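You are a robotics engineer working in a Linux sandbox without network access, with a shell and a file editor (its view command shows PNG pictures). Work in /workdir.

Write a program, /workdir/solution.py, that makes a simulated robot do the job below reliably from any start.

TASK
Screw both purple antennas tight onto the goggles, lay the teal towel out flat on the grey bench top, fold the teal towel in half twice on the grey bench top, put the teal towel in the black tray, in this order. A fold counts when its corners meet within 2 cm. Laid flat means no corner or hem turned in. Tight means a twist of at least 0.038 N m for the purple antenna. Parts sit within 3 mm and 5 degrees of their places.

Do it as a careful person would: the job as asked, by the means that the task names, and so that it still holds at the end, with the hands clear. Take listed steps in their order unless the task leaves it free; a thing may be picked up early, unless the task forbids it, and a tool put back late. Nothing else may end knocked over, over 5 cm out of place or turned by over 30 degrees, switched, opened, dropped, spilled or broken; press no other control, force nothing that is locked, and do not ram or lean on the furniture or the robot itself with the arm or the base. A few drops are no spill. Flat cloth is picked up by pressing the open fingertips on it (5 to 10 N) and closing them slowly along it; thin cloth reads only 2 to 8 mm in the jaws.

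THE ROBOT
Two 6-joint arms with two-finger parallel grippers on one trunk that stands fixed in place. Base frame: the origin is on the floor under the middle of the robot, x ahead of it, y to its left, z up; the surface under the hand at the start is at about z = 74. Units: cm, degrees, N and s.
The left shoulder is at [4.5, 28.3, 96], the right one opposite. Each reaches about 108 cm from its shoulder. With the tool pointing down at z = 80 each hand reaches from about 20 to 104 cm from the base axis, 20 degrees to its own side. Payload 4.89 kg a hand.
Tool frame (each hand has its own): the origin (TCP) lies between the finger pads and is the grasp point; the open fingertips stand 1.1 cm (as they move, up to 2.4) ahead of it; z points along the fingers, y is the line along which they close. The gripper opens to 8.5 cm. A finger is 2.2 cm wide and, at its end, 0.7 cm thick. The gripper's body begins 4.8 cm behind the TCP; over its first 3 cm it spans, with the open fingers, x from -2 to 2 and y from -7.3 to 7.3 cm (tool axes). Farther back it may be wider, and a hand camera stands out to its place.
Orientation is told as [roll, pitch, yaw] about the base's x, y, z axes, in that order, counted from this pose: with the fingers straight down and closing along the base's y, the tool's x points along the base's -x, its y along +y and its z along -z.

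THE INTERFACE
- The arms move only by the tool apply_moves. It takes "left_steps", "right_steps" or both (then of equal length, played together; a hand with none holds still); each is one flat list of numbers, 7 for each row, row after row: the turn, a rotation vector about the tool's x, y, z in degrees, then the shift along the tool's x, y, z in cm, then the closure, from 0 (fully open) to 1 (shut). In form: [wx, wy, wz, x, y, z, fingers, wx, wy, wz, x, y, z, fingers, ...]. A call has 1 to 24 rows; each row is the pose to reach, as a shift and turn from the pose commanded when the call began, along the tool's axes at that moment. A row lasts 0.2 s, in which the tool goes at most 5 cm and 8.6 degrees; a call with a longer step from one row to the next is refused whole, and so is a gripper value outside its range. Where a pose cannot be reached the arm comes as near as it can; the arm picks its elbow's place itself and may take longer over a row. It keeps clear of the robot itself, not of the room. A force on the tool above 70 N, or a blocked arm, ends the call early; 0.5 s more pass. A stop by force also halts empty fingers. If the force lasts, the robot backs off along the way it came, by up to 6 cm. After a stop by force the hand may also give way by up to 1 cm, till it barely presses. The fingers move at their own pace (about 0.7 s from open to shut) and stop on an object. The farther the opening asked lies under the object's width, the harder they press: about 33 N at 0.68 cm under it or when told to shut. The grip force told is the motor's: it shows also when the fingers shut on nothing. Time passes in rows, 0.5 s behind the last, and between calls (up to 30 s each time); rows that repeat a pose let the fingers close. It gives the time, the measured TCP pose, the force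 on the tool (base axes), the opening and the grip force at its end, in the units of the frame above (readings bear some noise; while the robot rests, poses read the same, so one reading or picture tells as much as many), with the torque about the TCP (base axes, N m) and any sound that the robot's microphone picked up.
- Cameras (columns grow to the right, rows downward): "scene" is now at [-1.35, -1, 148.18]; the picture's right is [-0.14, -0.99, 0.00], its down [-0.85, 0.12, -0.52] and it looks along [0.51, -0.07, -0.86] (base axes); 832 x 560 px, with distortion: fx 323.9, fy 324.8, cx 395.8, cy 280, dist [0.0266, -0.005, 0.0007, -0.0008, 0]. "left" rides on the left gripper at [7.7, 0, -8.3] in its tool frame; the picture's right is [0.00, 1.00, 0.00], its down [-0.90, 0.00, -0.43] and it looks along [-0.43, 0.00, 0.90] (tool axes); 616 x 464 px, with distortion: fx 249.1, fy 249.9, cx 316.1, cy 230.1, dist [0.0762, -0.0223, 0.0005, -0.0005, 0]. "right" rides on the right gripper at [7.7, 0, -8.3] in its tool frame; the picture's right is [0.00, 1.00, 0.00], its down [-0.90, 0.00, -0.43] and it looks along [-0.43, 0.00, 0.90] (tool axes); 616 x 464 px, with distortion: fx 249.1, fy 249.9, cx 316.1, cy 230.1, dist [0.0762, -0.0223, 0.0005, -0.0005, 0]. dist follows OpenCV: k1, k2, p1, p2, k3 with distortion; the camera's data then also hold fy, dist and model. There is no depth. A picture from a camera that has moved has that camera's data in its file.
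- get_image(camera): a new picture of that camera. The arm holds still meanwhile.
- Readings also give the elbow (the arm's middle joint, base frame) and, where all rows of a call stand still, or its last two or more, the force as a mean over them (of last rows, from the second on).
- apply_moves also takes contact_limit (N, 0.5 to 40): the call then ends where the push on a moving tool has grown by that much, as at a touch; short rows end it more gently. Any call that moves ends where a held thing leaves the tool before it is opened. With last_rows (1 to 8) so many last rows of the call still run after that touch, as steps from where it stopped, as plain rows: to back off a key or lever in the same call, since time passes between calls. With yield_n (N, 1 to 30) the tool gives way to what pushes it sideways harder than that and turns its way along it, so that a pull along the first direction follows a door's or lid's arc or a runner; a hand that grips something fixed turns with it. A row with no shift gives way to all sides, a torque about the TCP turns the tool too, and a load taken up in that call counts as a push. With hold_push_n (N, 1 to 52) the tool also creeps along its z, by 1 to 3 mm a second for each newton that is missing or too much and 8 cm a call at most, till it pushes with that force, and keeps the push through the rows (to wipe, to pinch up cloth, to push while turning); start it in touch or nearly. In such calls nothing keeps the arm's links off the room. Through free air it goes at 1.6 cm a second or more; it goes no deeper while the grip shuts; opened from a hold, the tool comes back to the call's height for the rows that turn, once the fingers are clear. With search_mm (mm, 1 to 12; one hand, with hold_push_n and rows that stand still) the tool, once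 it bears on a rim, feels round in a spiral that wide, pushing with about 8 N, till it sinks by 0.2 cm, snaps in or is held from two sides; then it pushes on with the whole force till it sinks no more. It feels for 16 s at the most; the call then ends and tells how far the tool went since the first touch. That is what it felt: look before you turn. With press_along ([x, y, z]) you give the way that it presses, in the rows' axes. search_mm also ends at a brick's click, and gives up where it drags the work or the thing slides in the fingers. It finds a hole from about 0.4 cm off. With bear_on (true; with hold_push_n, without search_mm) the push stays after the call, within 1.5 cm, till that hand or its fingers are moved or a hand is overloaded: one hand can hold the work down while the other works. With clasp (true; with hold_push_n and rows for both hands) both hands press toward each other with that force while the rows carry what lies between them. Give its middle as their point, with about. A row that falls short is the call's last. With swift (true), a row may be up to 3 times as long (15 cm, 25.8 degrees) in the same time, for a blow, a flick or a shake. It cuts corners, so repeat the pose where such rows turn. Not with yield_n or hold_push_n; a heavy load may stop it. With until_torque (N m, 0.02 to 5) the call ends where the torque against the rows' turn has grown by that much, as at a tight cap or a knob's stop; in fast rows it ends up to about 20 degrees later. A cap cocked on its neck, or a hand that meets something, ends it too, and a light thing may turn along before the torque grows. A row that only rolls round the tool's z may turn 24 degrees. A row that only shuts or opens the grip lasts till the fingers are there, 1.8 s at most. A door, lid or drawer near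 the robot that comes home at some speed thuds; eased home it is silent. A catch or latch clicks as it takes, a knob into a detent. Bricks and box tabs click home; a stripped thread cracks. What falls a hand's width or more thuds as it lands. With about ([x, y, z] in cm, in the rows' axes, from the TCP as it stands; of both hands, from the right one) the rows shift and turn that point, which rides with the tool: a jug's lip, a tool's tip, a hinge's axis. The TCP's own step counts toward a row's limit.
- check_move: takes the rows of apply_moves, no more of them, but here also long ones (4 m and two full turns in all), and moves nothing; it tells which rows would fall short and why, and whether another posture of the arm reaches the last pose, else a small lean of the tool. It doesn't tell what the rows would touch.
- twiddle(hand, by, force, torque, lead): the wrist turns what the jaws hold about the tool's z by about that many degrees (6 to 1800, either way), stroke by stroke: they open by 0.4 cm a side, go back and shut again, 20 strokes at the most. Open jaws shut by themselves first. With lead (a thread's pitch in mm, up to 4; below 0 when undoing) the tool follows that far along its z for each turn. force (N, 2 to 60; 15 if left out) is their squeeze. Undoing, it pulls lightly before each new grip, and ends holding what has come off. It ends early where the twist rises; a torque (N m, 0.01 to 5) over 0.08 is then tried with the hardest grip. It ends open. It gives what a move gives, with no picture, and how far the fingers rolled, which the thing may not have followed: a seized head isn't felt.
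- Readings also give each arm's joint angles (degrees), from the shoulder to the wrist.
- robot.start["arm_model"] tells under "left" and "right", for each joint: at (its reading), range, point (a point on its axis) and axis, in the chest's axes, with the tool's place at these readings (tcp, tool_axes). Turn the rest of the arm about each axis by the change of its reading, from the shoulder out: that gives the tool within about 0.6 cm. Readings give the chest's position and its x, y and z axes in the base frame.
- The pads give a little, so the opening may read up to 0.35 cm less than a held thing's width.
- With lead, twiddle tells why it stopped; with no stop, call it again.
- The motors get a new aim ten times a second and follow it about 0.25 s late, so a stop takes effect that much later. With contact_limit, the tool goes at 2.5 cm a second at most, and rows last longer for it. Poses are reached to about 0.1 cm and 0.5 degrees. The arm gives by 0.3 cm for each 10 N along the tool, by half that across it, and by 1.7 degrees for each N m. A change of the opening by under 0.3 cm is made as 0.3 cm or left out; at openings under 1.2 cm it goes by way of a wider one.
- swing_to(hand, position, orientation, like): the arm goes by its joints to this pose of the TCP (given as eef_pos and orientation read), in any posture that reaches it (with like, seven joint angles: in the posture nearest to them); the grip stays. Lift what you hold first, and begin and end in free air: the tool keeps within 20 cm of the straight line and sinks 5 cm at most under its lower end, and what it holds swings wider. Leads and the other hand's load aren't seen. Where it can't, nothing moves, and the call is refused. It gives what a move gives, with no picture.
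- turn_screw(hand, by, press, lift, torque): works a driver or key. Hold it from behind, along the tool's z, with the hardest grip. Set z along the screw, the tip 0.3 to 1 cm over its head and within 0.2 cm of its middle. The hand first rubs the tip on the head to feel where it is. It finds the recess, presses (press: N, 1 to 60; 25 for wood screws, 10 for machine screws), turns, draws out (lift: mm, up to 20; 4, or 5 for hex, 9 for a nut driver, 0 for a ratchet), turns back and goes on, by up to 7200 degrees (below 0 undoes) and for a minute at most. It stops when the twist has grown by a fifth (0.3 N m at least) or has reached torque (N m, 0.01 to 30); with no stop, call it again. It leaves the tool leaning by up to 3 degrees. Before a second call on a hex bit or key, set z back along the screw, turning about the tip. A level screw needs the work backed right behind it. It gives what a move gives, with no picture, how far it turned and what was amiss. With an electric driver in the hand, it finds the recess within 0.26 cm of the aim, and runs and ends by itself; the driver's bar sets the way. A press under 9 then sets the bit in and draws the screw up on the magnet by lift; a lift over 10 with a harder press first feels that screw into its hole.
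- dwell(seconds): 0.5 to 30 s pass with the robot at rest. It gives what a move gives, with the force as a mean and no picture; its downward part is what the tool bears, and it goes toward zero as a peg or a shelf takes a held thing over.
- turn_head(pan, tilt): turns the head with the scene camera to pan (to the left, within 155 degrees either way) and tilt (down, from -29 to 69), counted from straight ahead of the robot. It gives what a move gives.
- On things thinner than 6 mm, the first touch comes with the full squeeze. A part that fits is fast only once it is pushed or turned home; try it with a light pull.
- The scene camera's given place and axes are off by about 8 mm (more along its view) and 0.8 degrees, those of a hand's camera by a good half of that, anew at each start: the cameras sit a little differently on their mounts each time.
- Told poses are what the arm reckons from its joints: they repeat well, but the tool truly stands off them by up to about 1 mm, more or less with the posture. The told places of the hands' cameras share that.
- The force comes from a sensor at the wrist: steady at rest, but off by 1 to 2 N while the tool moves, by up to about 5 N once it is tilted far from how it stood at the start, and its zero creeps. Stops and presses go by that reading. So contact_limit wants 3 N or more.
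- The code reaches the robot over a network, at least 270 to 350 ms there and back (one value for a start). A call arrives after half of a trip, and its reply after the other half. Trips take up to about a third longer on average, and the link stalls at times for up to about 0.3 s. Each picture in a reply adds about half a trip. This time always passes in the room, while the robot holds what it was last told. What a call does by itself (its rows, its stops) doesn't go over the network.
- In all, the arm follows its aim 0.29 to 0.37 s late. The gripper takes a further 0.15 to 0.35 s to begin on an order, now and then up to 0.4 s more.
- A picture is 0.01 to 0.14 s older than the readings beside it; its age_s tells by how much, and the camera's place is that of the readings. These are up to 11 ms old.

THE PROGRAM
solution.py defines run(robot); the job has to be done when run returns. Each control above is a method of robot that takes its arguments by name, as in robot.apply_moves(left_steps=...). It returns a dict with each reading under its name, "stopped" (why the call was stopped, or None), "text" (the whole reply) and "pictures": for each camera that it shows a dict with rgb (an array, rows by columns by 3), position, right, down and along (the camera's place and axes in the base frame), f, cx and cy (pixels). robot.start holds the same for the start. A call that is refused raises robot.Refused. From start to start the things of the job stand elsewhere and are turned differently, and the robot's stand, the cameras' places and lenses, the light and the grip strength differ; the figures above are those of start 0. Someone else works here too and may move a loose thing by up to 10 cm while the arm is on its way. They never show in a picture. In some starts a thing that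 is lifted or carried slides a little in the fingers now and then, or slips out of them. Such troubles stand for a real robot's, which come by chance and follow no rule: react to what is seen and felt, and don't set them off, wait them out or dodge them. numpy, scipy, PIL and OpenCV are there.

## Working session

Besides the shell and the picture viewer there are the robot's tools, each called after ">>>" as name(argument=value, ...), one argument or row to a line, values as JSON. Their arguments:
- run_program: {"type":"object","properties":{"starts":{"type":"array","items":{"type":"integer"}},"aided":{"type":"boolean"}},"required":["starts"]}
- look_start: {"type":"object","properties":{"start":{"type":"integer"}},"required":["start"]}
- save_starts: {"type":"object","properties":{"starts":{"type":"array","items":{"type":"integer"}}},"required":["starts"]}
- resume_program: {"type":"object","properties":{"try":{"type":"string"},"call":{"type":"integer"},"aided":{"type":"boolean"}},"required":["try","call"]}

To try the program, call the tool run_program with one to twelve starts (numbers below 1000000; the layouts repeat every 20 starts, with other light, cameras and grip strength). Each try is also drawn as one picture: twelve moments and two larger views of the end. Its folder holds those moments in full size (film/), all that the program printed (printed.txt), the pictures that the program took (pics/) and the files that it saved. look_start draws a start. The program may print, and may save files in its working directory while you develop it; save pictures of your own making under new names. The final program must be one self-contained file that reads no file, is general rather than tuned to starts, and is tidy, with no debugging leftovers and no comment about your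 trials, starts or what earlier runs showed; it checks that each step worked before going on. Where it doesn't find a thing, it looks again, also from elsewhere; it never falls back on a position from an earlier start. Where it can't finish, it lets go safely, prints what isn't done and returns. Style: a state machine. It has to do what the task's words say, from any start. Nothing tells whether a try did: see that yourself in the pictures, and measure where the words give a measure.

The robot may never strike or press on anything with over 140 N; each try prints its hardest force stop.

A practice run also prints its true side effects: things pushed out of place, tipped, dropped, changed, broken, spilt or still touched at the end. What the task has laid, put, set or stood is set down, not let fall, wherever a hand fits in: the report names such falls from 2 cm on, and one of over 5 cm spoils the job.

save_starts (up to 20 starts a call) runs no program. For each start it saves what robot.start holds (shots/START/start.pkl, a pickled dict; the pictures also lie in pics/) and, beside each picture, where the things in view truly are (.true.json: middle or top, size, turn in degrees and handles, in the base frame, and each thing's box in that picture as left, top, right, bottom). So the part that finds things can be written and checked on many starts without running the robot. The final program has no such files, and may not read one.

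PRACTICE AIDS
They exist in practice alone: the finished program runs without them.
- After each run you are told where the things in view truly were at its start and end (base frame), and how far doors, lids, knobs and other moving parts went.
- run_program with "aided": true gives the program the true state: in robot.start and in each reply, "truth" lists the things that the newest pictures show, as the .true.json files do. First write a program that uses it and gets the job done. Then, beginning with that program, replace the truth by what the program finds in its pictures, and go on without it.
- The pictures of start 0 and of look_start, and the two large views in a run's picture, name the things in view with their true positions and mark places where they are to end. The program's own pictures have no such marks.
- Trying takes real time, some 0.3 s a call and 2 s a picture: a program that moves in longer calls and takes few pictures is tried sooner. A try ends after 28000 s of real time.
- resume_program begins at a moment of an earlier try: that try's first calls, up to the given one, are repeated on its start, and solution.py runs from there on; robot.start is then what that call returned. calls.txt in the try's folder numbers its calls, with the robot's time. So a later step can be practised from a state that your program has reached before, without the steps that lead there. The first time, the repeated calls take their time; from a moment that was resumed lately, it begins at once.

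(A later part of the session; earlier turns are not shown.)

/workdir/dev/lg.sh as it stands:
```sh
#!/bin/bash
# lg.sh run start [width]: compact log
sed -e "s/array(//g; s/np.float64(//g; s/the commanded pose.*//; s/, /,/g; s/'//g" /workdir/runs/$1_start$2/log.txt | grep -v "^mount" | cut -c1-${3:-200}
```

```bash
cd /workdir && grep -n "def fold_once" -A 95 dev/g_towel_029.py; cat dev/e22.py | head -60
```

```text
246:    def fold_once(self, frame):
247-        """Hang the towel from a short hem, lay half of it down and the other half back on it.
248-
249-        Returns the two corners that lie below.
250-        """
251-        arms, site = self.arms, self.site
252-        k = right_end(frame, TOWEL_LONG)
253-        start = np.array([np.clip(site.back - 52.0, site.front - 0.5, self.FOLD_X - 8.5),
254-                          max(site.right - 3.0, 1.0) + TOWEL_SHORT / 2])
255-        ahead = np.array([1.0, 0.0])
256-        self.take_edge({LEFT: corner_of(frame, k), RIGHT: corner_of(frame, k + 1)}, start)
257-        middle, line, _ = self.line()
258-        self.carry([(middle[:2] + 3 * heading(line - 90), 14.0, line), (start + 6 * ahead, TOWEL_LONG + 4, 90),
259-                    (start, TOWEL_LONG + 2, 90)], step=4.5)
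260-        self.tauten(TOWEL_SHORT)
261-        self.carry([(start + run * ahead, clearance, 90)
262-                    for run, clearance in ((6, TOWEL_LONG - 6), (28, 23), (42, 17), (24, 12), (18, 8.5))])
263-        tips = {}
264-        for hand in HANDS:
265-            expected = Corner(start + (9.0, SIDE[hand] * TOWEL_SHORT / 2), (1.0, -SIDE[hand]))
266-            tips[hand] = Towel(arms.view(hand), site.z + CLOTH).corner_near(expected, 9.0).tip
267-        log("UNDER", tips, tw(arms))  # dev
268-        line = azimuth(tips[LEFT] - tips[RIGHT])
269-        end, back = tips[LEFT] + (P["delta"] - self.span / 2) * heading(line), heading(line - 90)
270-        self.carry([(end + 4 * back, 5.0, line), (end + back, 2.1, line), (end - 0.2 * back, 0.6, line)], step=1.5)
271-        self.release(HANDS)
272-        return tips
273-
274-    def slide(self, middle, shift):
275-        """Shift the folded towel under the fingertips of both hands."""
276-        arms = self.arms
277-        self.press({hand: middle + (0.0, 10.0 * SIDE[hand]) for hand in HANDS}, dict.fromkeys(HANDS, attitude()),
278-                   6.0, 3 * CLOTH, push=4.5)
279-        arms.move({hand: arms.aim[hand].but(shift=at(shift, 0.0)) for hand in HANDS}, step=1.5)
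280-        arms.move({hand: arms.aim[hand].but(shift=12 * UP) for hand in HANDS})
281-
282-    def fold_again(self, frame):
283-        """Turn the right-hand half of the folded towel over onto the other; returns where the four corners meet.
284-
285-        The left hand holds the two loose corners and rolls over with them, so that they land flat.
286-        """
287-        arms, site = self.arms, self.site
288-        k = right_end(frame, TOWEL_SHORT)
289-        goal, way = frame[k - 1], unit(frame[k - 1] - frame[k] + frame[(k + 2) % 4] - frame[(k + 1) % 4])
290-        across = heading(azimuth(way) - 90.0)
291-        corners = {LEFT: corner_of(frame, k), RIGHT: corner_of(frame, k + 1)}
292-        yaws = {hand: azimuth(corner.inward) for hand, corner in corners.items()}
293-        self.rep = rep = Rep(arms, goal, way, across); rep("START")  # dev
294-        corner = self.pinch(corners, yaws, 2, 1.0, leans={LEFT: 35.0})[LEFT]
295-        rep("GRIP")  # dev
296-        held, crease, inward = arms.aim[LEFT], arms.aim[RIGHT].position[:2], unit(across - way)
297-        grip = held.axes.T @ (at(corner.tip + 0.4 * corner.inward, site.z + 2.5 + CLOTH) - held.position)
298-        roll = Rotation.from_matrix(attitude(azimuth(-inward), 55.0, azimuth(inward)) @ held.axes.T).as_rotvec()
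299-
300-        def loose(run, inset, rise, share=1.0):
301-            axes = Rotation.from_rotvec(share * roll).as_matrix() @ held.axes
302-            place = corner.tip + run / TOWEL_SHORT * (goal - corner.tip) + inset * across
303-            return Pose(at(place, site.z + rise) - axes @ grip, axes, 0.0)
304-
305-        def creased(run, clearance):
306-            return self.shut_at(RIGHT, crease + run * way - P["slack"] * min(1, run / 14) * across, clearance, yaws[RIGHT])
307-
308-        e, r = P["arc"], P["rarc"]
309-        arms.move({LEFT: [loose(2, 0.4, 6, 0.2), loose(6, 0.6, 10.5, 0.45), loose(11, 0.9, 13.3, 0.7),
310-                          loose(16, 1.3, 13.5 + e, 0.9), loose(21 + 0.5 * e, 1.8, 12 + 0.8 * e), loose(25 + 0.8 * e, 2.2, 8.8 + 0.6 * e)],
311-                   RIGHT: [creased(*station) for station in ((2, 5.5), (6, 10), (11, 12.5), (16, 12 + r), (20 + 0.5 * r, 10 + 0.8 * r), (22 + r, 7 + 0.5 * r))]},
312-                  step=2.5)
313-        self.confirm(HANDS)
314-        rep("MID")  # dev
315-        arms.move({LEFT: loose(25.8, 2.3, 7.3), RIGHT: creased(22.2, 4.0)}, step=2.0)
316-        self.release([RIGHT])
317-        arms.move({LEFT: loose(TOWEL_SHORT - 2.3, 2.3, 4.8)}, step=1.5)
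318-        self.confirm([LEFT])
319-        rep("SET")  # dev
320-        arms.jaws({LEFT: 7.0}, rows=4)
321-        arms.move({LEFT: [arms.aim[LEFT].but(shift=at(-3 * inward, rise)) for rise in (3.0, 12.0)]})
322-        rep("FOLD2")  # dev
323-        return goal
324-
325-    # Stowing.
326-
327-    def stow(self, frame, open_corner):
328-        """Pinch a ridge through all layers beside the four corners, carry the towel by it and draw it into the tray."""
329-        arms, site = self.arms, self.site
330-        k = int(np.argmin(np.linalg.norm(frame - open_corner, axis=1)))
331-        short_side, long_side = sorted((frame[(k + 1) % 4] - frame[k], frame[k - 1] - frame[k]), key=norm)
332-        grip = frame[k] + 2.0 * unit(long_side) + (1.8 + JAW_MAX / 2) * unit(short_side)
333-        turning, length = wrap(site.tray_heading + 180.0 - azimuth(long_side)), norm(long_side)
334-        end = site.tray + turn(UP, turning)[:2, :2] @ (grip - frame.mean(axis=0))
335-        trail = heading(site.tray_heading + 180.0)
336-        start = end + (length - 6.0) * trail
337-        yaw = arms.easier_yaw(RIGHT, grip, azimuth(long_side), end, turning)
338-        arms.move(self.park(LEFT))
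339-        axes = {RIGHT: attitude(yaw)}
340-        self.gather(self.press({RIGHT: grip}, axes, JAW_MAX, 5 * CLOTH), axes, JAW_MAX)
341-        log("  width", arms.width(RIGHT)); self.rep("SGRIP")  # dev
def recover(A, W):
    hs = [h for h in HANDS if W.holds(h)]
    if hs: A.play(A.paths({h: A.upright(h, at(A.aim[h].position, 79), A.yaw(h), 0) for h in hs}, 3))
    A.jaws(dict.fromkeys(HANDS, 5)); A.play(A.paths({h: A.aim[h].but(at(A.aim[h].position, max(95, A.aim[h].position[2]))) for h in HANDS}, 4))
def packet_corner(frame):
    k = int(np.argmax(frame @ (1.0, -1.0)))
    short_side, long_side = sorted((frame[(k + 1) % 4] - frame[k], frame[k - 1] - frame[k]), key=norm)
    return frame[k], short_side, long_side
def sweep(W, frame, depth, shut):
    A = W.arms; tip, s, l = packet_corner(frame); inward = unit(unit(s) + unit(l)); mean = corners_now(A)[:, :2].mean(axis=0)
    log("  frame corner - mean", (tip - mean).round(1))
    yaw = A.easier_yaw(RIGHT, mean, azimuth(inward)); axes = {RIGHT: attitude(yaw)}
    A.move(W.park(LEFT))
    spot = W.press({RIGHT: mean + depth * inward}, axes, 7.5, 0.0, 4.0)[RIGHT]
    widths = [*np.arange(7.0, shut, -0.5), shut, shut, shut]
    A.play({RIGHT: [fingertips_at(spot, axes[RIGHT], b, w) for b, w in zip([7.5] + widths, widths)]}); W.rep("SWEPT", mean); log("  w", A.width(RIGHT))
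    A.play({RIGHT: [fingertips_at(spot + 0.2 * UP, axes[RIGHT], shut, 5.0)] * 4}); A.move({RIGHT: A.aim[RIGHT].but(shift=8 * UP)}); A.rest(1.0); W.rep("T1", mean)
def tamp(W, frame, over):
    A = W.arms; tip, s, l = packet_corner(frame); c = corners_now(A)[:, :2]; mean = c.mean(axis=0); us, ul = unit(s), unit(l)
    goal = mean + us * (((c - mean) @ us).max() + over) + ul * (((c - mean) @ ul).max() + over)
    W.press({LEFT: mean + 9 * us + 15 * ul}, {LEFT: attitude(0, 15, -90)}, 2.0, 7 * CLOTH, 4.0)
    for way, side in ((us, ul), (ul, us)):
        ax = attitude(A.easier_yaw(RIGHT, mean, azimuth(way))); lane = goal - 1.1 * way - 0.6 * side
        pose = lambda back, z: fingertips_at(at(lane - back * way, 74 + z), ax, 1.3)
        A.move({RIGHT: [pose(5.5, 6.0), pose(5.5, 0.2)]}); A.move({RIGHT: [pose(0, 0.2)]}, step=0.8); W.rep("  pushed", mean)
        A.move({RIGHT: [pose(2.5, 0.2), pose(3.5, 6.0)]}, step=2.5); W.rep("  back", mean)
    A.move({LEFT: A.aim[LEFT].but(shift=10 * UP)}); A.rest(1.0); W.rep("T2", mean)
def stow_corner(W, frame, depth):
    arms, site = W.arms, W.site
    tip, s, l = packet_corner(frame); inward = unit(unit(s) + unit(l)); mean = corners_now(arms)[:, :2].mean(axis=0)
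    grip = mean + depth * inward; diagonal = 2 * (frame.mean(axis=0) - grip); length = norm(diagonal) - depth
    turning = wrap(site.tray_heading + 180.0 - azimuth(l))
    end = site.tray + turn(UP, turning)[:2, :2] @ (grip - frame.mean(axis=0)); trail = heading(azimuth(diagonal) + turning)
    start = end + (length - 4.0) * trail
    yaw = arms.easier_yaw(RIGHT, grip, azimuth(inward), end, turning); axes = {RIGHT: attitude(yaw)}
    arms.move(W.park(LEFT))
    W.gather(W.press({RIGHT: grip}, axes, JAW_MAX, 0.0, 4.0), axes, JAW_MAX); log("  width", arms.width(RIGHT)); W.rep("SGRIP")
    W.confirm([RIGHT])
    arms.move({RIGHT: [W.shut_at(RIGHT, grip + 0.3 * diagonal, 0.6 * length, yaw), W.shut_at(RIGHT, grip + 0.5 * diagonal, length + 12, yaw),
                       W.shut_at(RIGHT, start, length + 12, yaw + turning), W.shut_at(RIGHT, start, length + 1, yaw + turning)]}, step=3.5)
    W.confirm([RIGHT]); W.rep("SHANG")
    arms.move({RIGHT: [W.shut_at(RIGHT, place, clearance, yaw + turning) for place, clearance in ((start - 7 * trail, length - 6), (end, 6), (end, 1.0))]}, step=2.5)
    W.rep("STOWED"); arms.jaws({RIGHT: 4.0}, rows=4); arms.move({RIGHT: arms.aim[RIGHT].but(shift=14 * UP)}); arms.rest(1.0); W.rep("FREE")
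def hem_of(t, f):
    ks = [k for k in range(4) if sides_of(f)[k] > 35]; cs = [corner_of(f, k) for k in range(4)]
    for c in cs: c.tip = t.ring[np.argmin(t.ring @ c.inward)]
    return sorted(((cs[k], cs[(k + 1) % 4]) for k in ks), key=lambda h: norm(h[0].tip - h[1].tip))
def run(robot):
    global P
    A = Arms(robot); s0 = robot.start
    VAR = [3, 5, 10, 11, 13, 15, 16, 18, 2, 8, 17, 9].index(layout(s0))
    P = dict(lean=(45, 45), path=(((18, 13), (6, 4), (0, 2.0)), ((20, 7), (14, 3.2), (0, 2.2))), bites=(1.6, (2.6, 3.4)[VAR % 2]), shift=((0.45, 0.8)[VAR // 2 % 2], 0.35),
             t1=((0.3, 1.0), (1.0, 1.0), (0.6, 0.4))[VAR // 4], over=(0.5, 1.2)[VAR // 3 % 2], sd=(1.5, 2.3)[VAR // 6])
    site = TrueSite(s0); W = TowelWork(A, site); log("variant", VAR, {k: P[k] for k in list(P)[2:]}, site.near, site.right)
    calib(A, LEFT); calib(A, RIGHT)
    place = np.array(things(s0, "teal towel")[0]["centre"][:2]); stage = 0; lays = 0; fails = 0; by_hem = False; smoothed = False
    for it in range(16):
        try:
            if A.reading["t"] > 260 and stage == 0: print("slow"); return
            t = W.look(place); f = t.frame(); place = np.array([site.near + 15, site.right + 22])
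```

```bash
cd /workdir && for d in runs/029_start*; do s=${d##*start}; echo "== $s"; bash dev/lg.sh 029 $s 170 | grep -vE "^  press|^LOOK|^STATE|^TAUT|^TAIL|^STOP" | tail -14; done | head -190
```

```text
== 0
PQ right 0 1 0.6 ang 90 w 0.20 along -0.0 lat -0.0 z -1.8 t 163.3
UNDER {left: [49.40729582,36.99611403]),right: [47.53915871, 8.10018719])} ([[54.6,33.7,84.1],[55.2,5.4,83.2],[47.2,8.0,75.1],[49.3,37.2,74.3]],0.54,84.4)
START C(0.2 0.1 0.3) D(0.6 -0.0 3.1) B(-26.8 -0.3 1.2) A(-29.1 -0.0 1.2) max 29.8 (0.5,77.1) F 0.7
PQ left 0 2 1.0 ang 90 w 0.60 along -0.3 lat -0.1 z -0.9 t 226.2
PQ right 0 2 1.0 ang 90 w 0.53 along 14.2 lat 13.1 z -1.5 t 226.2
GRIP C(-0.6 -0.5 0.3) D(-0.1 -0.7 2.9) B(-27.8 1.0 3.1) A(-28.6 0.5 4.0) max 28.5 (0.46,78.6) F 1.4
MID C(-0.7 -0.5 0.3) D(-0.2 -0.6 3.0) B(-3.9 1.8 8.1) A(-3.1 1.3 9.1) max 4.4 (0.23,84.0) F 4.7
SET C(-0.7 -0.5 0.3) D(-0.2 -0.5 2.0) B(-2.1 1.8 3.9) A(-1.2 1.4 4.9) max 3.0 (0.26,78.9) F 3.2
FOLD2 C(-0.7 -0.5 0.3) D(-0.0 -0.6 1.7) B(-0.7 -0.8 2.4) A(0.2 -0.0 2.4) max 1.2 (0.26,78.6) F 1.9
  width 1.76
SGRIP C(-3.4 0.1 0.3) D(-4.2 -0.1 1.2) B(-4.2 -0.5 2.0) A(-3.6 0.5 2.2) max 1.2 (0.21,81.2) F 1.0
STOWED C(8.7 -4.8 0.6) D(10.1 -4.3 0.7) B(10.6 -3.8 1.0) A(10.1 -4.2 1.3) max 2.1 (0.22,79.7) F 0.9
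FREE C(9.4 -6.8 0.7) D(11.1 -6.1 1.3) B(11.5 -5.8 1.8) A(10.9 -7.1 2.4) max 2.3 (0.25,78.4) F 0.9
END [16.9 21.1 15.8 24.2] [[-9.5,6.6],[-7.8,-10.2],[13.1,-7.4],[14.6,8.4]] 293.2
== 1
PQ right 0 1 0.6 ang 90 w 0.32 along -0.2 lat -0.0 z -1.1 t 169.7
UNDER {left: [53.4599084 ,30.40877024]),right: [53.93108338, 1.05031732])} ([[53.3,30.6,74.3],[53.8,0.9,74.6],[59.5,2.0,83.9],[58.5,30.1,82.3]],0.52,84.3)
START C(0.4 0.6 0.3) D(-1.3 0.4 0.3) B(-26.6 -0.7 2.5) A(-30.8 0.3 0.5) max 31.2 (0.51,76.5) F 0.7
PQ left 0 2 1.0 ang 90 w 0.32 along -0.4 lat 0.1 z -2.5 t 221.0
PQ right 0 2 1.0 ang 90 w 0.84 along 12.9 lat 13.6 z -2.3 t 221.0
GRIP C(0.3 1.6 0.3) D(-1.6 0.9 0.3) B(-27.3 -0.6 3.0) A(-30.4 0.6 2.4) max 30.7 (0.47,79.3) F 2.2
MID C(0.3 1.6 0.3) D(-1.6 0.9 0.3) B(-1.6 7.6 1.5) A(-4.3 2.1 9.0) max 6.7 (0.24,84.3) F 2.9
SET C(0.3 1.6 0.3) D(-1.6 0.9 0.3) B(-1.6 7.6 1.5) A(-2.4 2.2 4.8) max 6.7 (0.26,78.8) F 2.6
FOLD2 C(0.3 1.6 0.3) D(-1.6 0.9 0.3) B(-1.6 7.6 1.5) A(-1.6 1.2 1.4) max 6.7 (0.26,78.5) F 3.4
  width 1.08
SGRIP C(-2.0 1.6 0.4) D(-2.7 1.1 0.3) B(-1.3 6.2 2.9) A(-4.9 2.3 2.2) max 5.3 (0.24,80.7) F 0.5
STOWED C(7.1 -6.4 0.7) D(-5.5 -10.4 1.0) B(2.7 -5.7 2.4) A(8.1 -3.8 1.4) max 15.1 (0.21,80.1) F 0.9
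FREE C(6.4 -7.4 0.7) D(-5.4 -10.4 0.9) B(2.7 -5.7 2.1) A(8.1 -6.0 0.7) max 14.2 (0.23,79.7) F 0.4
END [13.9 17.9 25.3 16.9] [[-11.5,-3.0],[-1.3,-12.4],[13.4,-2.2],[-6.6,13.2]] 292.1
== 12
PQ right 0 1 0.8 ang 72 w 0.39 along -1.0 lat 0.0 z -1.7 t 159.3
PQ right 0 1 0.6 ang 101 w 0.23 along -0.1 lat -0.0 z -2.2 t 197.5
PQ left 0 1 0.6 ang 108 w 0.62 along -0.4 lat 0.0 z -2.0 t 197.5
PQ left 0 1 0.6 ang 90 w 0.39 along -0.4 lat -0.1 z -1.8 t 236.7
PQ right 0 1 0.6 ang 90 w 0.23 along -0.1 lat -0.0 z -2.2 t 236.7
UNDER {left: [47.12259146,34.47811876]),right: [47.49030495, 5.64855937])} ([[47.2,5.3,74.3],[46.9,34.7,75.2],[55.1,35.1,83.3],[55.0,6.5,82.8]],0.56,83.9)
START C(-0.1 0.1 0.6) D(0.0 0.2 1.6) B(-28.4 0.2 1.3) A(-29.8 0.2 0.3) max 29.8 (0.49,76.1) F 0.4
PQ left 0 2 1.0 ang 90 w 0.31 along 0.7 lat -0.1 z -1.3 t 298.3
PQ right 0 2 1.0 ang 90 w 0.39 along 12.3 lat 13.3 z -1.6 t 298.3
GRIP C(-0.1 0.7 0.6) D(0.1 0.9 1.3) B(-28.6 1.3 3.4) A(-29.5 1.2 0.3) max 29.6 (0.47,79.2) F 1.0
MID C(-0.1 0.7 0.6) D(0.1 0.9 1.3) B(-3.1 2.0 8.9) A(-20.0 14.3 0.4) max 24.2 (0.28,84.4) F 6.9
SET C(-0.2 0.8 0.3) D(0.0 1.1 0.8) B(-1.9 2.0 3.9) A(-20.1 14.4 0.3) max 24.2 (0.3,79.8) F 1.0
FOLD2 C(-0.2 0.7 0.3) D(0.1 0.9 0.9) B(1.1 0.2 3.6) A(-20.1 14.4 0.3) max 25.6 (0.32,80.0) F 1.5
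SETBACK a move was stopped: the arm fell short t 327.0 [42.02,49.91,104.19] [0.0,0.1,0.0] F [0.3,0.1,-0.2] w 8.50 gf 0.0  t 327.0 [56.24,34.5,86.2] [-0.3,-0.3,87.3] F [0.
== 14
PQ right 0 1 0.6 ang 90 w 0.29 along -0.1 lat 0.0 z -1.9 t 293.9
UNDER {left: [53.28305272,32.11291181]),right: [52.23741597, 3.34317064])} ([[59.3,30.0,83.7],[59.5,1.5,83.0],[52.0,3.0,75.1],[53.3,32.5,74.3]],0.54,84.4)
START C(0.2 0.2 0.3) D(0.3 0.2 1.9) B(-27.7 0.1 1.3) A(-29.5 0.5 0.9) max 29.8 (0.5,76.2) F 0.9
PQ left 0 2 1.0 ang 90 w 0.44 along 0.4 lat -0.1 z -1.8 t 342.7
PQ right 0 2 1.0 ang 90 w 0.68 along 13.2 lat 13.5 z -1.9 t 342.7
GRIP C(0.1 0.8 0.3) D(0.3 1.1 1.5) B(-28.4 1.5 3.0) A(-28.7 1.1 2.5) max 28.9 (0.46,79.1) F 3.1
MID C(0.1 0.7 0.3) D(0.2 1.1 1.5) B(-3.9 2.1 8.0) A(-4.4 2.5 8.7) max 4.8 (0.25,83.3) F 2.0
SET C(-0.0 0.7 0.3) D(0.1 1.1 1.5) B(-2.1 2.1 3.9) A(-2.5 2.6 4.5) max 3.2 (0.27,78.6) F 3.2
FOLD2 C(0.1 0.7 0.3) D(0.2 1.0 1.4) B(-0.5 0.6 1.8) A(-1.4 0.9 3.4) max 1.6 (0.27,78.2) F 1.8
  width 1.64
SGRIP C(-3.4 1.0 0.3) D(-3.0 1.1 1.0) B(-4.1 0.8 2.0) A(-5.0 0.8 3.5) max 2.0 (0.22,81.2) F 1.0
STOWED C(8.5 -5.0 0.7) D(8.7 -4.9 1.2) B(10.1 -3.6 1.6) A(10.1 -2.5 2.7) max 3.0 (0.2,80.4) F 1.2
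FREE C(8.7 -7.4 0.7) D(9.0 -7.4 1.4) B(10.7 -6.0 1.4) A(11.2 -5.0 2.5) max 3.5 (0.24,79.2) F 1.2
END [18.5 22.8 12.7 24. ] [[-8.8,8.1],[-8.4,-10.4],[14.0,-6.4],[15.1,6.2]] 414.6
== 17
variant 2 {delta: 0.6,slack: 0.0,arc: 1.3,rarc: 0} 37.0 -8.517119191866037
PQ left 0 2 1.5 ang 90 w 0.59 along -1.7 lat 0.1 z -2.3 t 24.3
PQ left 0 1 0.8 ang 55 w 0.56 along -1.7 lat 0.0 z -1.6 t 62.3
PQ right 0 1 0.8 ang 98 w 0.48 along -0.3 lat 0.1 z -0.7 t 93.8
PQ right 0 1 0.6 ang 99 w 0.36 along 0.1 lat 0.0 z -0.8 t 135.5
PQ left 0 1 0.6 ang 78 w 0.17 along 0.2 lat -0.0 z -0.8 t 135.5
PQ left 0 1 0.6 ang 90 w 0.28 along -1.1 lat -0.2 z -3.4 t 181.3
PQ right 0 1 0.6 ang 90 w 0.25 along 0.4 lat 0.0 z -1.0 t 181.3
UNDER {left: [49.15286616,25.30585284]),right: [52.9629427 ,-3.74063898])} ([[48.8,25.3,74.3],[53.0,-4.1,74.4],[59.8,2.1,83.9],[58.4,30.5,81.9]],0.58,84.1)
START C(-0.2 0.2 0.3) D(-2.1 0.3 0.3) B(-28.4 -0.2 1.8) A(-31.7 -0.2 0.3) max 31.4 (0.52,75.8) F 0.5
SETBACK a move was stopped: the arm fell short t 228.8 [56.59,-1.95,89.65] [0.2,-0.1,49.9] F [-0.2,-0.3,0.3] w 5.85 gf 0.1  t 228.8 [71.87,-5.06,88.97] [0.2,0.0,128.7] F 
== 19
PQ right 0 1 0.8 ang 51 w 0.28 along -1.8 lat -0.0 z 0.4 t 54.7
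PQ right 0 1 0.6 ang 99 w 0.40 along -0.1 lat 0.0 z -2.2 t 92.5
PQ left 0 1 0.6 ang 47 w 0.25 along -0.0 lat 0.1 z 0.2 t 92.5
PQ left 0 1 0.6 ang 90 w 0.20 along -0.1 lat 0.0 z -1.7 t 136.0
PQ right 0 1 0.6 ang 90 w 0.60 along -0.6 lat 0.0 z -2.0 t 136.0
UNDER {left: [52.05737381,37.76062821]),right: [52.35076256, 8.25127797])} ([[59.5,8.9,83.4],[59.5,38.0,83.3],[51.8,37.8,74.3],[52.3,8.0,74.4]],0.55,83.7)
START C(-0.6 -0.1 0.3) D(-0.2 0.0 1.0) B(-28.8 0.0 0.9) A(-30.3 0.1 0.3) max 30.1 (0.52,75.6) F 1.2
PQ left 0 2 1.0 ang 90 w 0.33 along 0.3 lat -0.1 z -1.2 t 185.7
PQ right 0 2 1.0 ang 90 w 0.25 along 13.9 lat 14.3 z -1.0 t 185.7
GRIP C(-1.0 -0.3 0.3) D(-0.7 -0.4 0.9) B(-29.5 0.9 3.6) A(-30.0 0.4 2.7) max 29.3 (0.47,78.4) F 1.2
MID C(-1.2 -0.3 0.3) D(-0.9 -0.4 0.9) B(-2.8 1.7 8.9) A(-3.2 2.1 9.6) max 3.4 (0.21,83.9) F 0.8
SET C(-1.2 -0.3 0.2) D(-0.9 -0.4 0.7) B(-1.7 1.7 4.2) A(-2.2 2.1 4.9) max 2.8 (0.22,79.5) F 3.5
FOLD2 C(-1.2 -0.3 0.3) D(-0.9 -0.4 0.9) B(4.3 0.7 0.3) A(3.0 0.6 0.9) max 5.6 (0.29,77.6) F 1.8
SETBACK the fingers met something on their way down t 223.5 [42.12,49.93,104.16] [0.1,0.1,0.0] F [-0.4,-0.3,0.5] w 8.53 gf 0.1  t 223.5 [53.92,35.84,76.38] [-0.4,-0.3,2.4
== 2
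PQ right 0 1 0.8 ang 76 w 0.36 along -1.1 lat -0.1 z -1.3 t 164.9
PQ right 0 1 0.6 ang 117 w 0.48 along -2.3 lat -0.3 z -2.5 t 202.2
PQ left 0 1 0.6 ang 44 w 0.00 along 1.3 lat 2.0 z -2.2 t 202.2
PQ left 1 1 0.6 ang 44 w 0.52 along -0.2 lat 0.1 z 0.4 t 219.9
PQ left 0 1 0.6 ang 90 w 0.24 along -0.1 lat 0.0 z -2.1 t 257.6
PQ right 0 1 0.6 ang 90 w 0.48 along -0.0 lat -0.0 z -2.2 t 257.6
PQ left 0 1 0.6 ang 90 w 0.44 along -0.7 lat -0.0 z -2.0 t 297.8
PQ right 0 1 0.6 ang 90 w 0.24 along -0.1 lat -0.0 z -2.1 t 297.8
UNDER {left: [54.46009572,36.69455495]),right: [51.50715211, 7.76476586])} ([[51.3,7.7,74.3],[54.5,37.2,75.0],[59.0,32.5,83.3],[59.5,3.8,82.9]],0.55,84.2)
START C(0.1 -0.0 0.4) D(-0.1 -0.3 0.9) B(-28.2 0.1 0.9) A(-29.7 0.2 0.3) max 29.8 (0.51,76.0) F 0.4
PQ left 0 2 1.0 ang 90 w 0.16 along 1.1 lat -0.0 z -2.0 t 341.6
PQ right 0 2 1.0 ang 90 w 0.68 along 12.0 lat 13.2 z -4.6 t 341.6
GRIP C(-0.1 0.4 0.4) D(0.0 0.5 0.9) B(-28.2 1.6 2.8) A(-29.2 2.5 0.3) max 29.3 (0.46,78.9) F 0.5
SETBACK a move was stopped: stopped in row 9 (left hand): the held thing left the tool; 
== 4
PQ right 0 1 0.6 ang 36 w 0.32 along -1.8 lat -0.1 z 0.5 t 91.5
PQ left 0 1 0.6 ang 95 w 0.37 along -0.2 lat -0.1 z -2.0 t 91.5
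PQ right 0 1 0.6 ang 90 w 0.28 along -0.7 lat 0.0 z -2.2 t 131.7
PQ left 0 1 0.6 ang 90 w 0.32 along -0.4 lat -0.0 z -1.3 t 131.7
PQ left 0 1 0.6 ang 90 w 0.28 along -0.2 lat 0.0 z -2.2 t 171.7
PQ right 0 1 0.6 ang 90 w 0.23 along -0.2 lat -0.0 z -1.3 t 171.7
PQ left 0 1 0.6 ang 90 w 0.53 along -0.6 lat 0.1 z -1.0 t 212.1
PQ right 0 1 0.6 ang 90 w 0.23 along -0.2 lat 0.1 z -2.2 t 212.1
UNDER {left: [53.31655872,32.0080295 ]),right: [52.33544795, 3.12268453])} ([[59.1,30.3,84.1],[59.5,1.3,82.8],[52.1,2.9,74.3],[53.1,32.5,74.9]],0.54,84.8)
START C(0.2 0.0 0.7) D(0.2 0.2 2.5) B(-28.3 -0.2 0.9) A(-29.4 -0.2 0.3) max 29.6 (0.51,76.5) F 0.4
PQ left 0 2 1.0 ang 90 w 0.21 along 1.0 lat 0.0 z -1.9 t 260.4
PQ right 0 2 1.0 ang 90 w 0.69 along 12.5 lat 13.4 z -4.5 t 260.4
GRIP C(0.1 0.3 0.5) D(0.4 0.7 2.0) B(-28.0 1.1 2.8) A(-28.9 1.9 0.3) max 29.4 (0.47,78.8) F 2.5
SETBACK the towel is not in the fingers t 266.1 [53.83,29.49,82.56] [0.2,55.5,133.9] F [-2.2,-2.0,-1.7] w 0.07 gf 42.0  t 266.1 [73.12,26.17,83.87] [-14.9,1.2,132.4] F [-
== 6
PQ right 0 1 0.6 ang 90 w 0.45 along -0.5 lat 0.0 z -2.1 t 204.3
UNDER {left: [47.15627211,28.91818156]),right: [48.38654156,-0.21975936])} ([[55.0,1.1,83.1],[54.9,30.0,82.8],[46.9,28.9,74.8],[48.4,-0.6,74.3]],0.55,83.7)
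START C(-0.7 0.3 0.5) D(-0.2 0.4 1.2) B(-28.8 0.0 0.8) A(-30.3 0.4 0.3) max 30.0 (0.5,75.8) F 1.1
PQ left 0 2 1.0 ang 90 w 0.45 along 0.2 lat 0.0 z -1.9 t 264.0
PQ right 0 2 1.0 ang 90 w 0.84 along 11.9 lat 13.5 z -4.5 t 264.0
GRIP C(-0.8 0.8 0.6) D(-0.9 0.7 1.1) B(-29.3 1.0 2.9) A(-29.8 2.2 0.3) max 29.0 (0.47,79.8) F 1.6
MID C(-0.7 0.8 0.6) D(-0.9 0.7 1.1) B(-3.5 2.3 9.2) A(-18.0 12.9 0.3) max 21.0 (0.26,84.1) F 3.1
SET C(-0.7 1.4 0.2) D(-0.8 1.3 0.7) B(-2.3 2.2 4.5) A(-17.9 13.0 0.3) max 20.7 (0.28,78.6) F 2.4
FOLD2 C(-0.7 1.2 0.4) D(-0.8 1.1 1.0) B(0.4 -0.6 3.4) A(-17.9 13.0 0.3) max 22.8 (0.3,78.5) F 2.0
  width 1.35
SGRIP C(-4.7 1.3 2.2) D(-4.7 1.3 2.6) B(-4.1 -0.3 2.0) A(-16.8 11.2 0.3) max 17.1 (0.25,80.9) F 0.8
STOWED C(5.9 -2.9 0.6) D(7.3 -3.6 0.9) B(10.6 -4.2 1.1) A(-7.9 -1.6 0.7) max 18.7 (0.21,80.0) F 0.7
FREE C(5.4 -2.4 0.7) D(8.0 -6.7 0.7) B(11.1 -7.5 0.7) A(-7.9 -1.6 0.7) max 19.9 (0.26,79.5) F 1.1
END [16.1 25.2 14.  22.8] [[-11.7,6.6],[-11.8,-9.5],[13.3,-7.9],[11.0,6.0]] 333.2
== 7
PQ right 0 1 0.6 ang 90 w 0.47 along -1.4 lat 0.1 z -1.9 t 291.0
UNDER {left: [52.31318946,28.62441407]),right: [53.57451431,-0.22040071])} ([[52.0,28.9,74.7],[53.4,-0.6,75.1],[58.5,1.0,83.1],[59.7,29.1,82.8]],0.53,84.0)
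START C(-0.4 0.1 0.5) D(-0.2 0.4 1.0) B(-27.9 -1.4 2.0) A(-30.0 -0.1 1.2) max 29.8 (0.5,76.4) F 0.5
PQ left 0 2 1.0 ang 90 w 0.65 along -0.5 lat 0.1 z -0.7 t 335.6
PQ right 0 2 1.0 ang 90 w 0.35 along 13.5 lat 13.0 z -0.5 t 335.6
GRIP C(-1.4 -0.3 0.3) D(-0.9 -0.2 0.8) B(-29.0 0.1 4.2) A(-29.2 -0.8 2.8) max 28.3 (0.44,78.9) F 2.0
MID C(-1.4 -0.3 0.3) D(-0.9 -0.1 0.9) B(-2.5 1.3 9.8) A(-4.4 1.6 10.5) max 3.8 (0.22,84.5) F 4.0
SET C(-1.2 -0.3 0.3) D(-0.7 -0.0 0.7) B(-1.5 1.3 5.1) A(-2.8 1.7 6.0) max 2.7 (0.24,80.1) F 5.8
FOLD2 C(-1.3 -0.3 0.3) D(-0.7 -0.0 0.7) B(2.2 -2.1 0.9) A(1.1 -1.4 1.5) max 3.9 (0.3,77.4) F 4.1
  width 1.73
SGRIP C(-2.8 0.0 2.5) D(-2.7 0.2 3.4) B(-1.7 -1.9 1.4) A(-2.4 -1.2 3.3) max 2.3 (0.24,80.9) F 0.4
STOWED C(9.8 -3.0 1.3) D(9.6 -3.0 2.3) B(11.5 -4.6 0.8) A(11.1 -3.3 2.3) max 2.5 (0.23,79.9) F 0.4
FREE C(9.5 -1.2 0.7) D(10.6 -3.0 0.8) B(12.8 -6.5 0.8) A(12.5 -4.9 1.4) max 6.2 (0.27,78.4) F 0.3
END [19.5 23.8 13.6 23.6] [[-11.6,7.0],[-6.3,-11.8],[16.7,-5.6],[12.0,7.2]] 421.8
== 8
PQ right 0 1 0.6 ang 90 w 0.53 along -0.2 lat -0.1 z -2.2 t 179.3
UNDER {left: [51.66276401,32.45895341]),right: [50.5672554 , 3.20269875])} ([[59.6,1.6,83.1],[59.2,30.6,82.9],[51.6,32.7,74.3],[50.5,3.1,74.3]],0.56,83.5)
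START C(-0.6 0.1 0.3) D(-0.1 0.1 1.1) B(-28.5 -0.5 0.9) A(-30.3 -0.5 0.3) max 30.2 (0.51,75.6) F 0.6
PQ left 0 2 1.0 ang 90 w 0.45 along 0.4 lat 0.0 z -1.2 t 228.5
PQ right 0 2 1.0 ang 90 w 0.25 along 14.0 lat 13.6 z -0.9 t 228.5
GRIP C(-0.9 -0.1 0.3) D(-0.5 -0.1 1.0) B(-29.3 0.5 3.8) A(-30.0 -0.2 2.7) max 29.5 (0.48,78.6) F 2.1
MID C(-0.8 -0.1 0.3) D(-0.4 -0.1 1.1) B(-2.6 1.5 8.8) A(-3.1 2.0 9.5) max 3.4 (0.23,83.8) F 3.3
SET C(-0.7 0.0 0.2) D(-0.2 -0.1 0.7) B(-1.6 1.7 4.1) A(-2.1 2.1 4.8) max 2.9 (0.23,79.1) F 2.7
FOLD2 C(-0.7 0.0 0.3) D(-0.3 -0.1 0.8) B(3.2 0.5 0.6) A(1.4 -0.7 2.1) max 3.9 (0.3,77.4) F 3.4
  width 1.65
SGRIP C(-2.5 0.3 2.3) D(-2.5 -0.1 3.6) B(-0.8 0.0 1.8) A(-2.1 -0.7 3.4) max 1.7 (0.24,80.8) F 0.4
STOWED C(9.7 -2.9 1.2) D(10.2 -2.7 2.7) B(10.1 -4.5 1.0) A(10.9 -3.1 2.5) max 1.8 (0.22,80.0) F 0.9
FREE C(10.3 -2.1 0.7) D(11.6 -2.3 0.9) B(11.9 -5.8 0.7) A(12.8 -4.0 1.0) max 4.0 (0.26,78.4) F 0.6
END [19.3 24.6 14.  21.9] [[-11.6,6.9],[-6.3,-11.6],[17.1,-4.0],[10.3,8.1]] 295.4
== 9
variant 9 {delta: 0.6,slack: 0.8,arc: 0.3,rarc: 2.0} 37.0 5.0230019402929065
PQ left 0 2 1.5 ang 93 w 0.56 along -1.9 lat 0.1 z -1.2 t 26.5
PQ right 0 1 0.8 ang 47 w 0.40 along -1.3 lat 0.0 z -1.0 t 54.9
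PQ right 0 1 0.6 ang 99 w 0.36 along -0.1 lat -0.0 z -2.2 t 96.9
PQ left 0 1 0.6 ang 44 w 0.20 along 0.2 lat -0.0 z -0.2 t 96.9
PQ left 0 1 0.6 ang 90 w 0.28 along -1.1 lat 0.1 z -1.5 t 139.0
PQ right 0 1 0.6 ang 90 w 0.24 along 0.4 lat 0.0 z -2.1 t 139.0
UNDER {left: [49.62030689,28.46505496]),right: [52.17476223,-0.82627346])} ([[59.7,3.2,82.8],[58.7,31.2,83.5],[49.4,28.5,74.3],[52.3,-1.2,74.3]],0.57,83.7)
START C(-2.1 -0.3 0.3) D(-0.1 0.1 0.4) B(-28.6 -0.4 0.9) A(-32.0 -0.4 0.3) max 31.8 (0.53,76.0) F 0.3
PQ left 0 2 1.0 ang 90 w 0.16 along 1.9 lat 0.0 z -1.7 t 183.1
PQ right 0 2 1.0 ang 90 w 0.76 along 13.3 lat 12.0 z -1.8 t 183.1
GRIP C(-2.3 0.3 0.3) D(-0.4 1.1 0.5) B(-29.8 1.6 3.2) A(-31.7 1.4 0.3) max 31.3 (0.48,79.4) F 0.6
SETBACK a move was stopped: stopped in row 7 (left hand): the held thing left the tool; 
```

```bash
cd /workdir && cat dev/e18.py | head -40; cat dev/last.sh; cat dev/pick.py; cat dev/crop.py; cat dev/t3.py | head -30
```

```text
def run(robot):
    A = Arms(robot)
    def chk(L, R):
        r = robot.check_move(left_steps=A.numbers(LEFT, L), right_steps=A.numbers(RIGHT, R))["text"]
        return "ok" if "every row" in r else r[:1] + ":" + r.split("(")[1][:34]
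    def col(x, y, yaw, tilt=0, toward=0):
        ax = attitude(yaw, tilt, toward); return [Pose(np.array([x, y, z]) - 1.5 * ax[:, 2], ax, 8.5) for z in (95, 83, 74.3)]
    for gap in (25.5, 17.5):
        for near in (39, 46, 52):
            for y in (-4, 5, 15, 25, 34):
                tilt = next((t for t in range(0, 50, 5) if A.reaches(RIGHT, np.array([near + gap, y, 84]) - 1.5 * attitude(180, t, 0)[:, 2], attitude(180, t, 0))), 50)
                log(gap, near, y, "| Lnear tilt", tilt, chk(col(near, y, 0), col(near + gap, y, 180, tilt)), "| Rnear", chk(col(near + gap, y, 170), col(near, y, 0)))
    for lean in (45, 55):
        for y in (0, 15, 34):
            out = []
            for x in (42, 45, 48, 51):
                out.append(chk([Pose((60, y + 9, 95), attitude(-90), 0)] + col(x, y + 9, -90, lean, 0)[1:2] + [col(x, y + 9, -90, lean, 0)[2].but(shift=2 * UP)], [Pose((60, y - 9, 95), attitude(90), 0)] + col(x, y - 9, 90, lean, 0)[1:2] + [col(x, y - 9, 90, lean, 0)[2].but(shift=2 * UP)]))
            log("lean", lean, y, out)
#!/bin/bash
cd /workdir; date; d=$(ls -d runs/* | tail -1); echo $d; grep -vE "^(LOOK|PINCH|mount|PQ|  shut)" $d/log.txt | cut -c1-${2:-200}; python3 dev/crop.py v/a.png ${3:-5} ${4:-310} $(ls $d/pics/*.png | tail -$1)
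import sys,glob,json,os,re
# pick.py run starts marker offset : picture of the look that precedes a STATE line
for s in sys.argv[2].split(','):
    d=f'/workdir/runs/{sys.argv[1]}_start{s}'
    fs=[f for f in sorted(glob.glob(d+'/pics/*_left.png'),key=lambda f:int(os.path.basename(f).split('_')[0])) if not os.path.basename(f).startswith('000')][1:]
    def z(f):
        j=json.load(open(f[:-4]+'.json')); j=j['camera'] if isinstance(j.get('camera'),dict) else j; return j['position'][2]
    fs=[f for f in fs if z(f)>115]
    st=[l for l in open(d+'/log.txt') if l.startswith('STATE')]
    idx=[i for i,l in enumerate(st) if l.startswith(sys.argv[3])]
    print(fs[idx[0]-len(st)] if idx else '/workdir/v/black.png')
import cv2,numpy as np,sys,os
# crop.py out cols size files... : crops round the teal blob
out,cols,sz=sys.argv[1],int(sys.argv[2]),int(sys.argv[3]); ims=[]
for f in sys.argv[4:]:
    im=cv2.imread(f); b,g,r=[im[...,k].astype(int) for k in range(3)]; m=(g-r>30)&(b-r>25)
    if m.sum()>100:
        ys,xs=np.nonzero(m); x0,x1,y0,y1=*np.percentile(xs,[.2,99.8]),*np.percentile(ys,[.2,99.8]); h=int(max(x1-x0,y1-y0)/2+12)
        im=cv2.getRectSubPix(im,(2*h,2*h),((x0+x1)/2,(y0+y1)/2))
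    im=cv2.resize(im,(sz,sz),interpolation=cv2.INTER_CUBIC)
    cv2.putText(im,(f.split("_start")[-1].split("/")[0]+":" if "_start" in f else "")+os.path.basename(f)[:-4],(3,14),0,0.5,(0,255,255),1); ims.append(im)
while len(ims)%cols: ims.append(ims[0]*0)
cv2.imwrite(out,np.vstack([np.hstack(ims[i:i+cols]) for i in range(0,len(ims),cols)]))
import pickle,json,glob,numpy as np
for s in range(20):
    T={}
    for f in glob.glob(f'shots/{s}/pics/*.true.json'):
        d=json.load(open(f)); d=d['things'] if isinstance(d,dict) and 'things' in d else d
        for o in d: T.setdefault(o['name'],[]); (o['centre'] if 'centre' in o else o['top']) in [p.get('centre',p.get('top')) for p in T[o['name']]] or T[o['name']].append(o)
    g=T['video goggles'][0]; h=T['antenna holder'][0]; b=T['grey bench top'][0]
    print(s,'bench',b['top'][:2],'gog',g['centre'][:2],g['yaw'],'hold',h['centre'][:2],h['yaw'],'ant',[(a['centre'],a.get('yaw')) for k in T if 'purple' in k for a in T[k]], 'tw',T['teal towel'][0]['centre'][:2])
print(json.dumps(T)[:3000])
```

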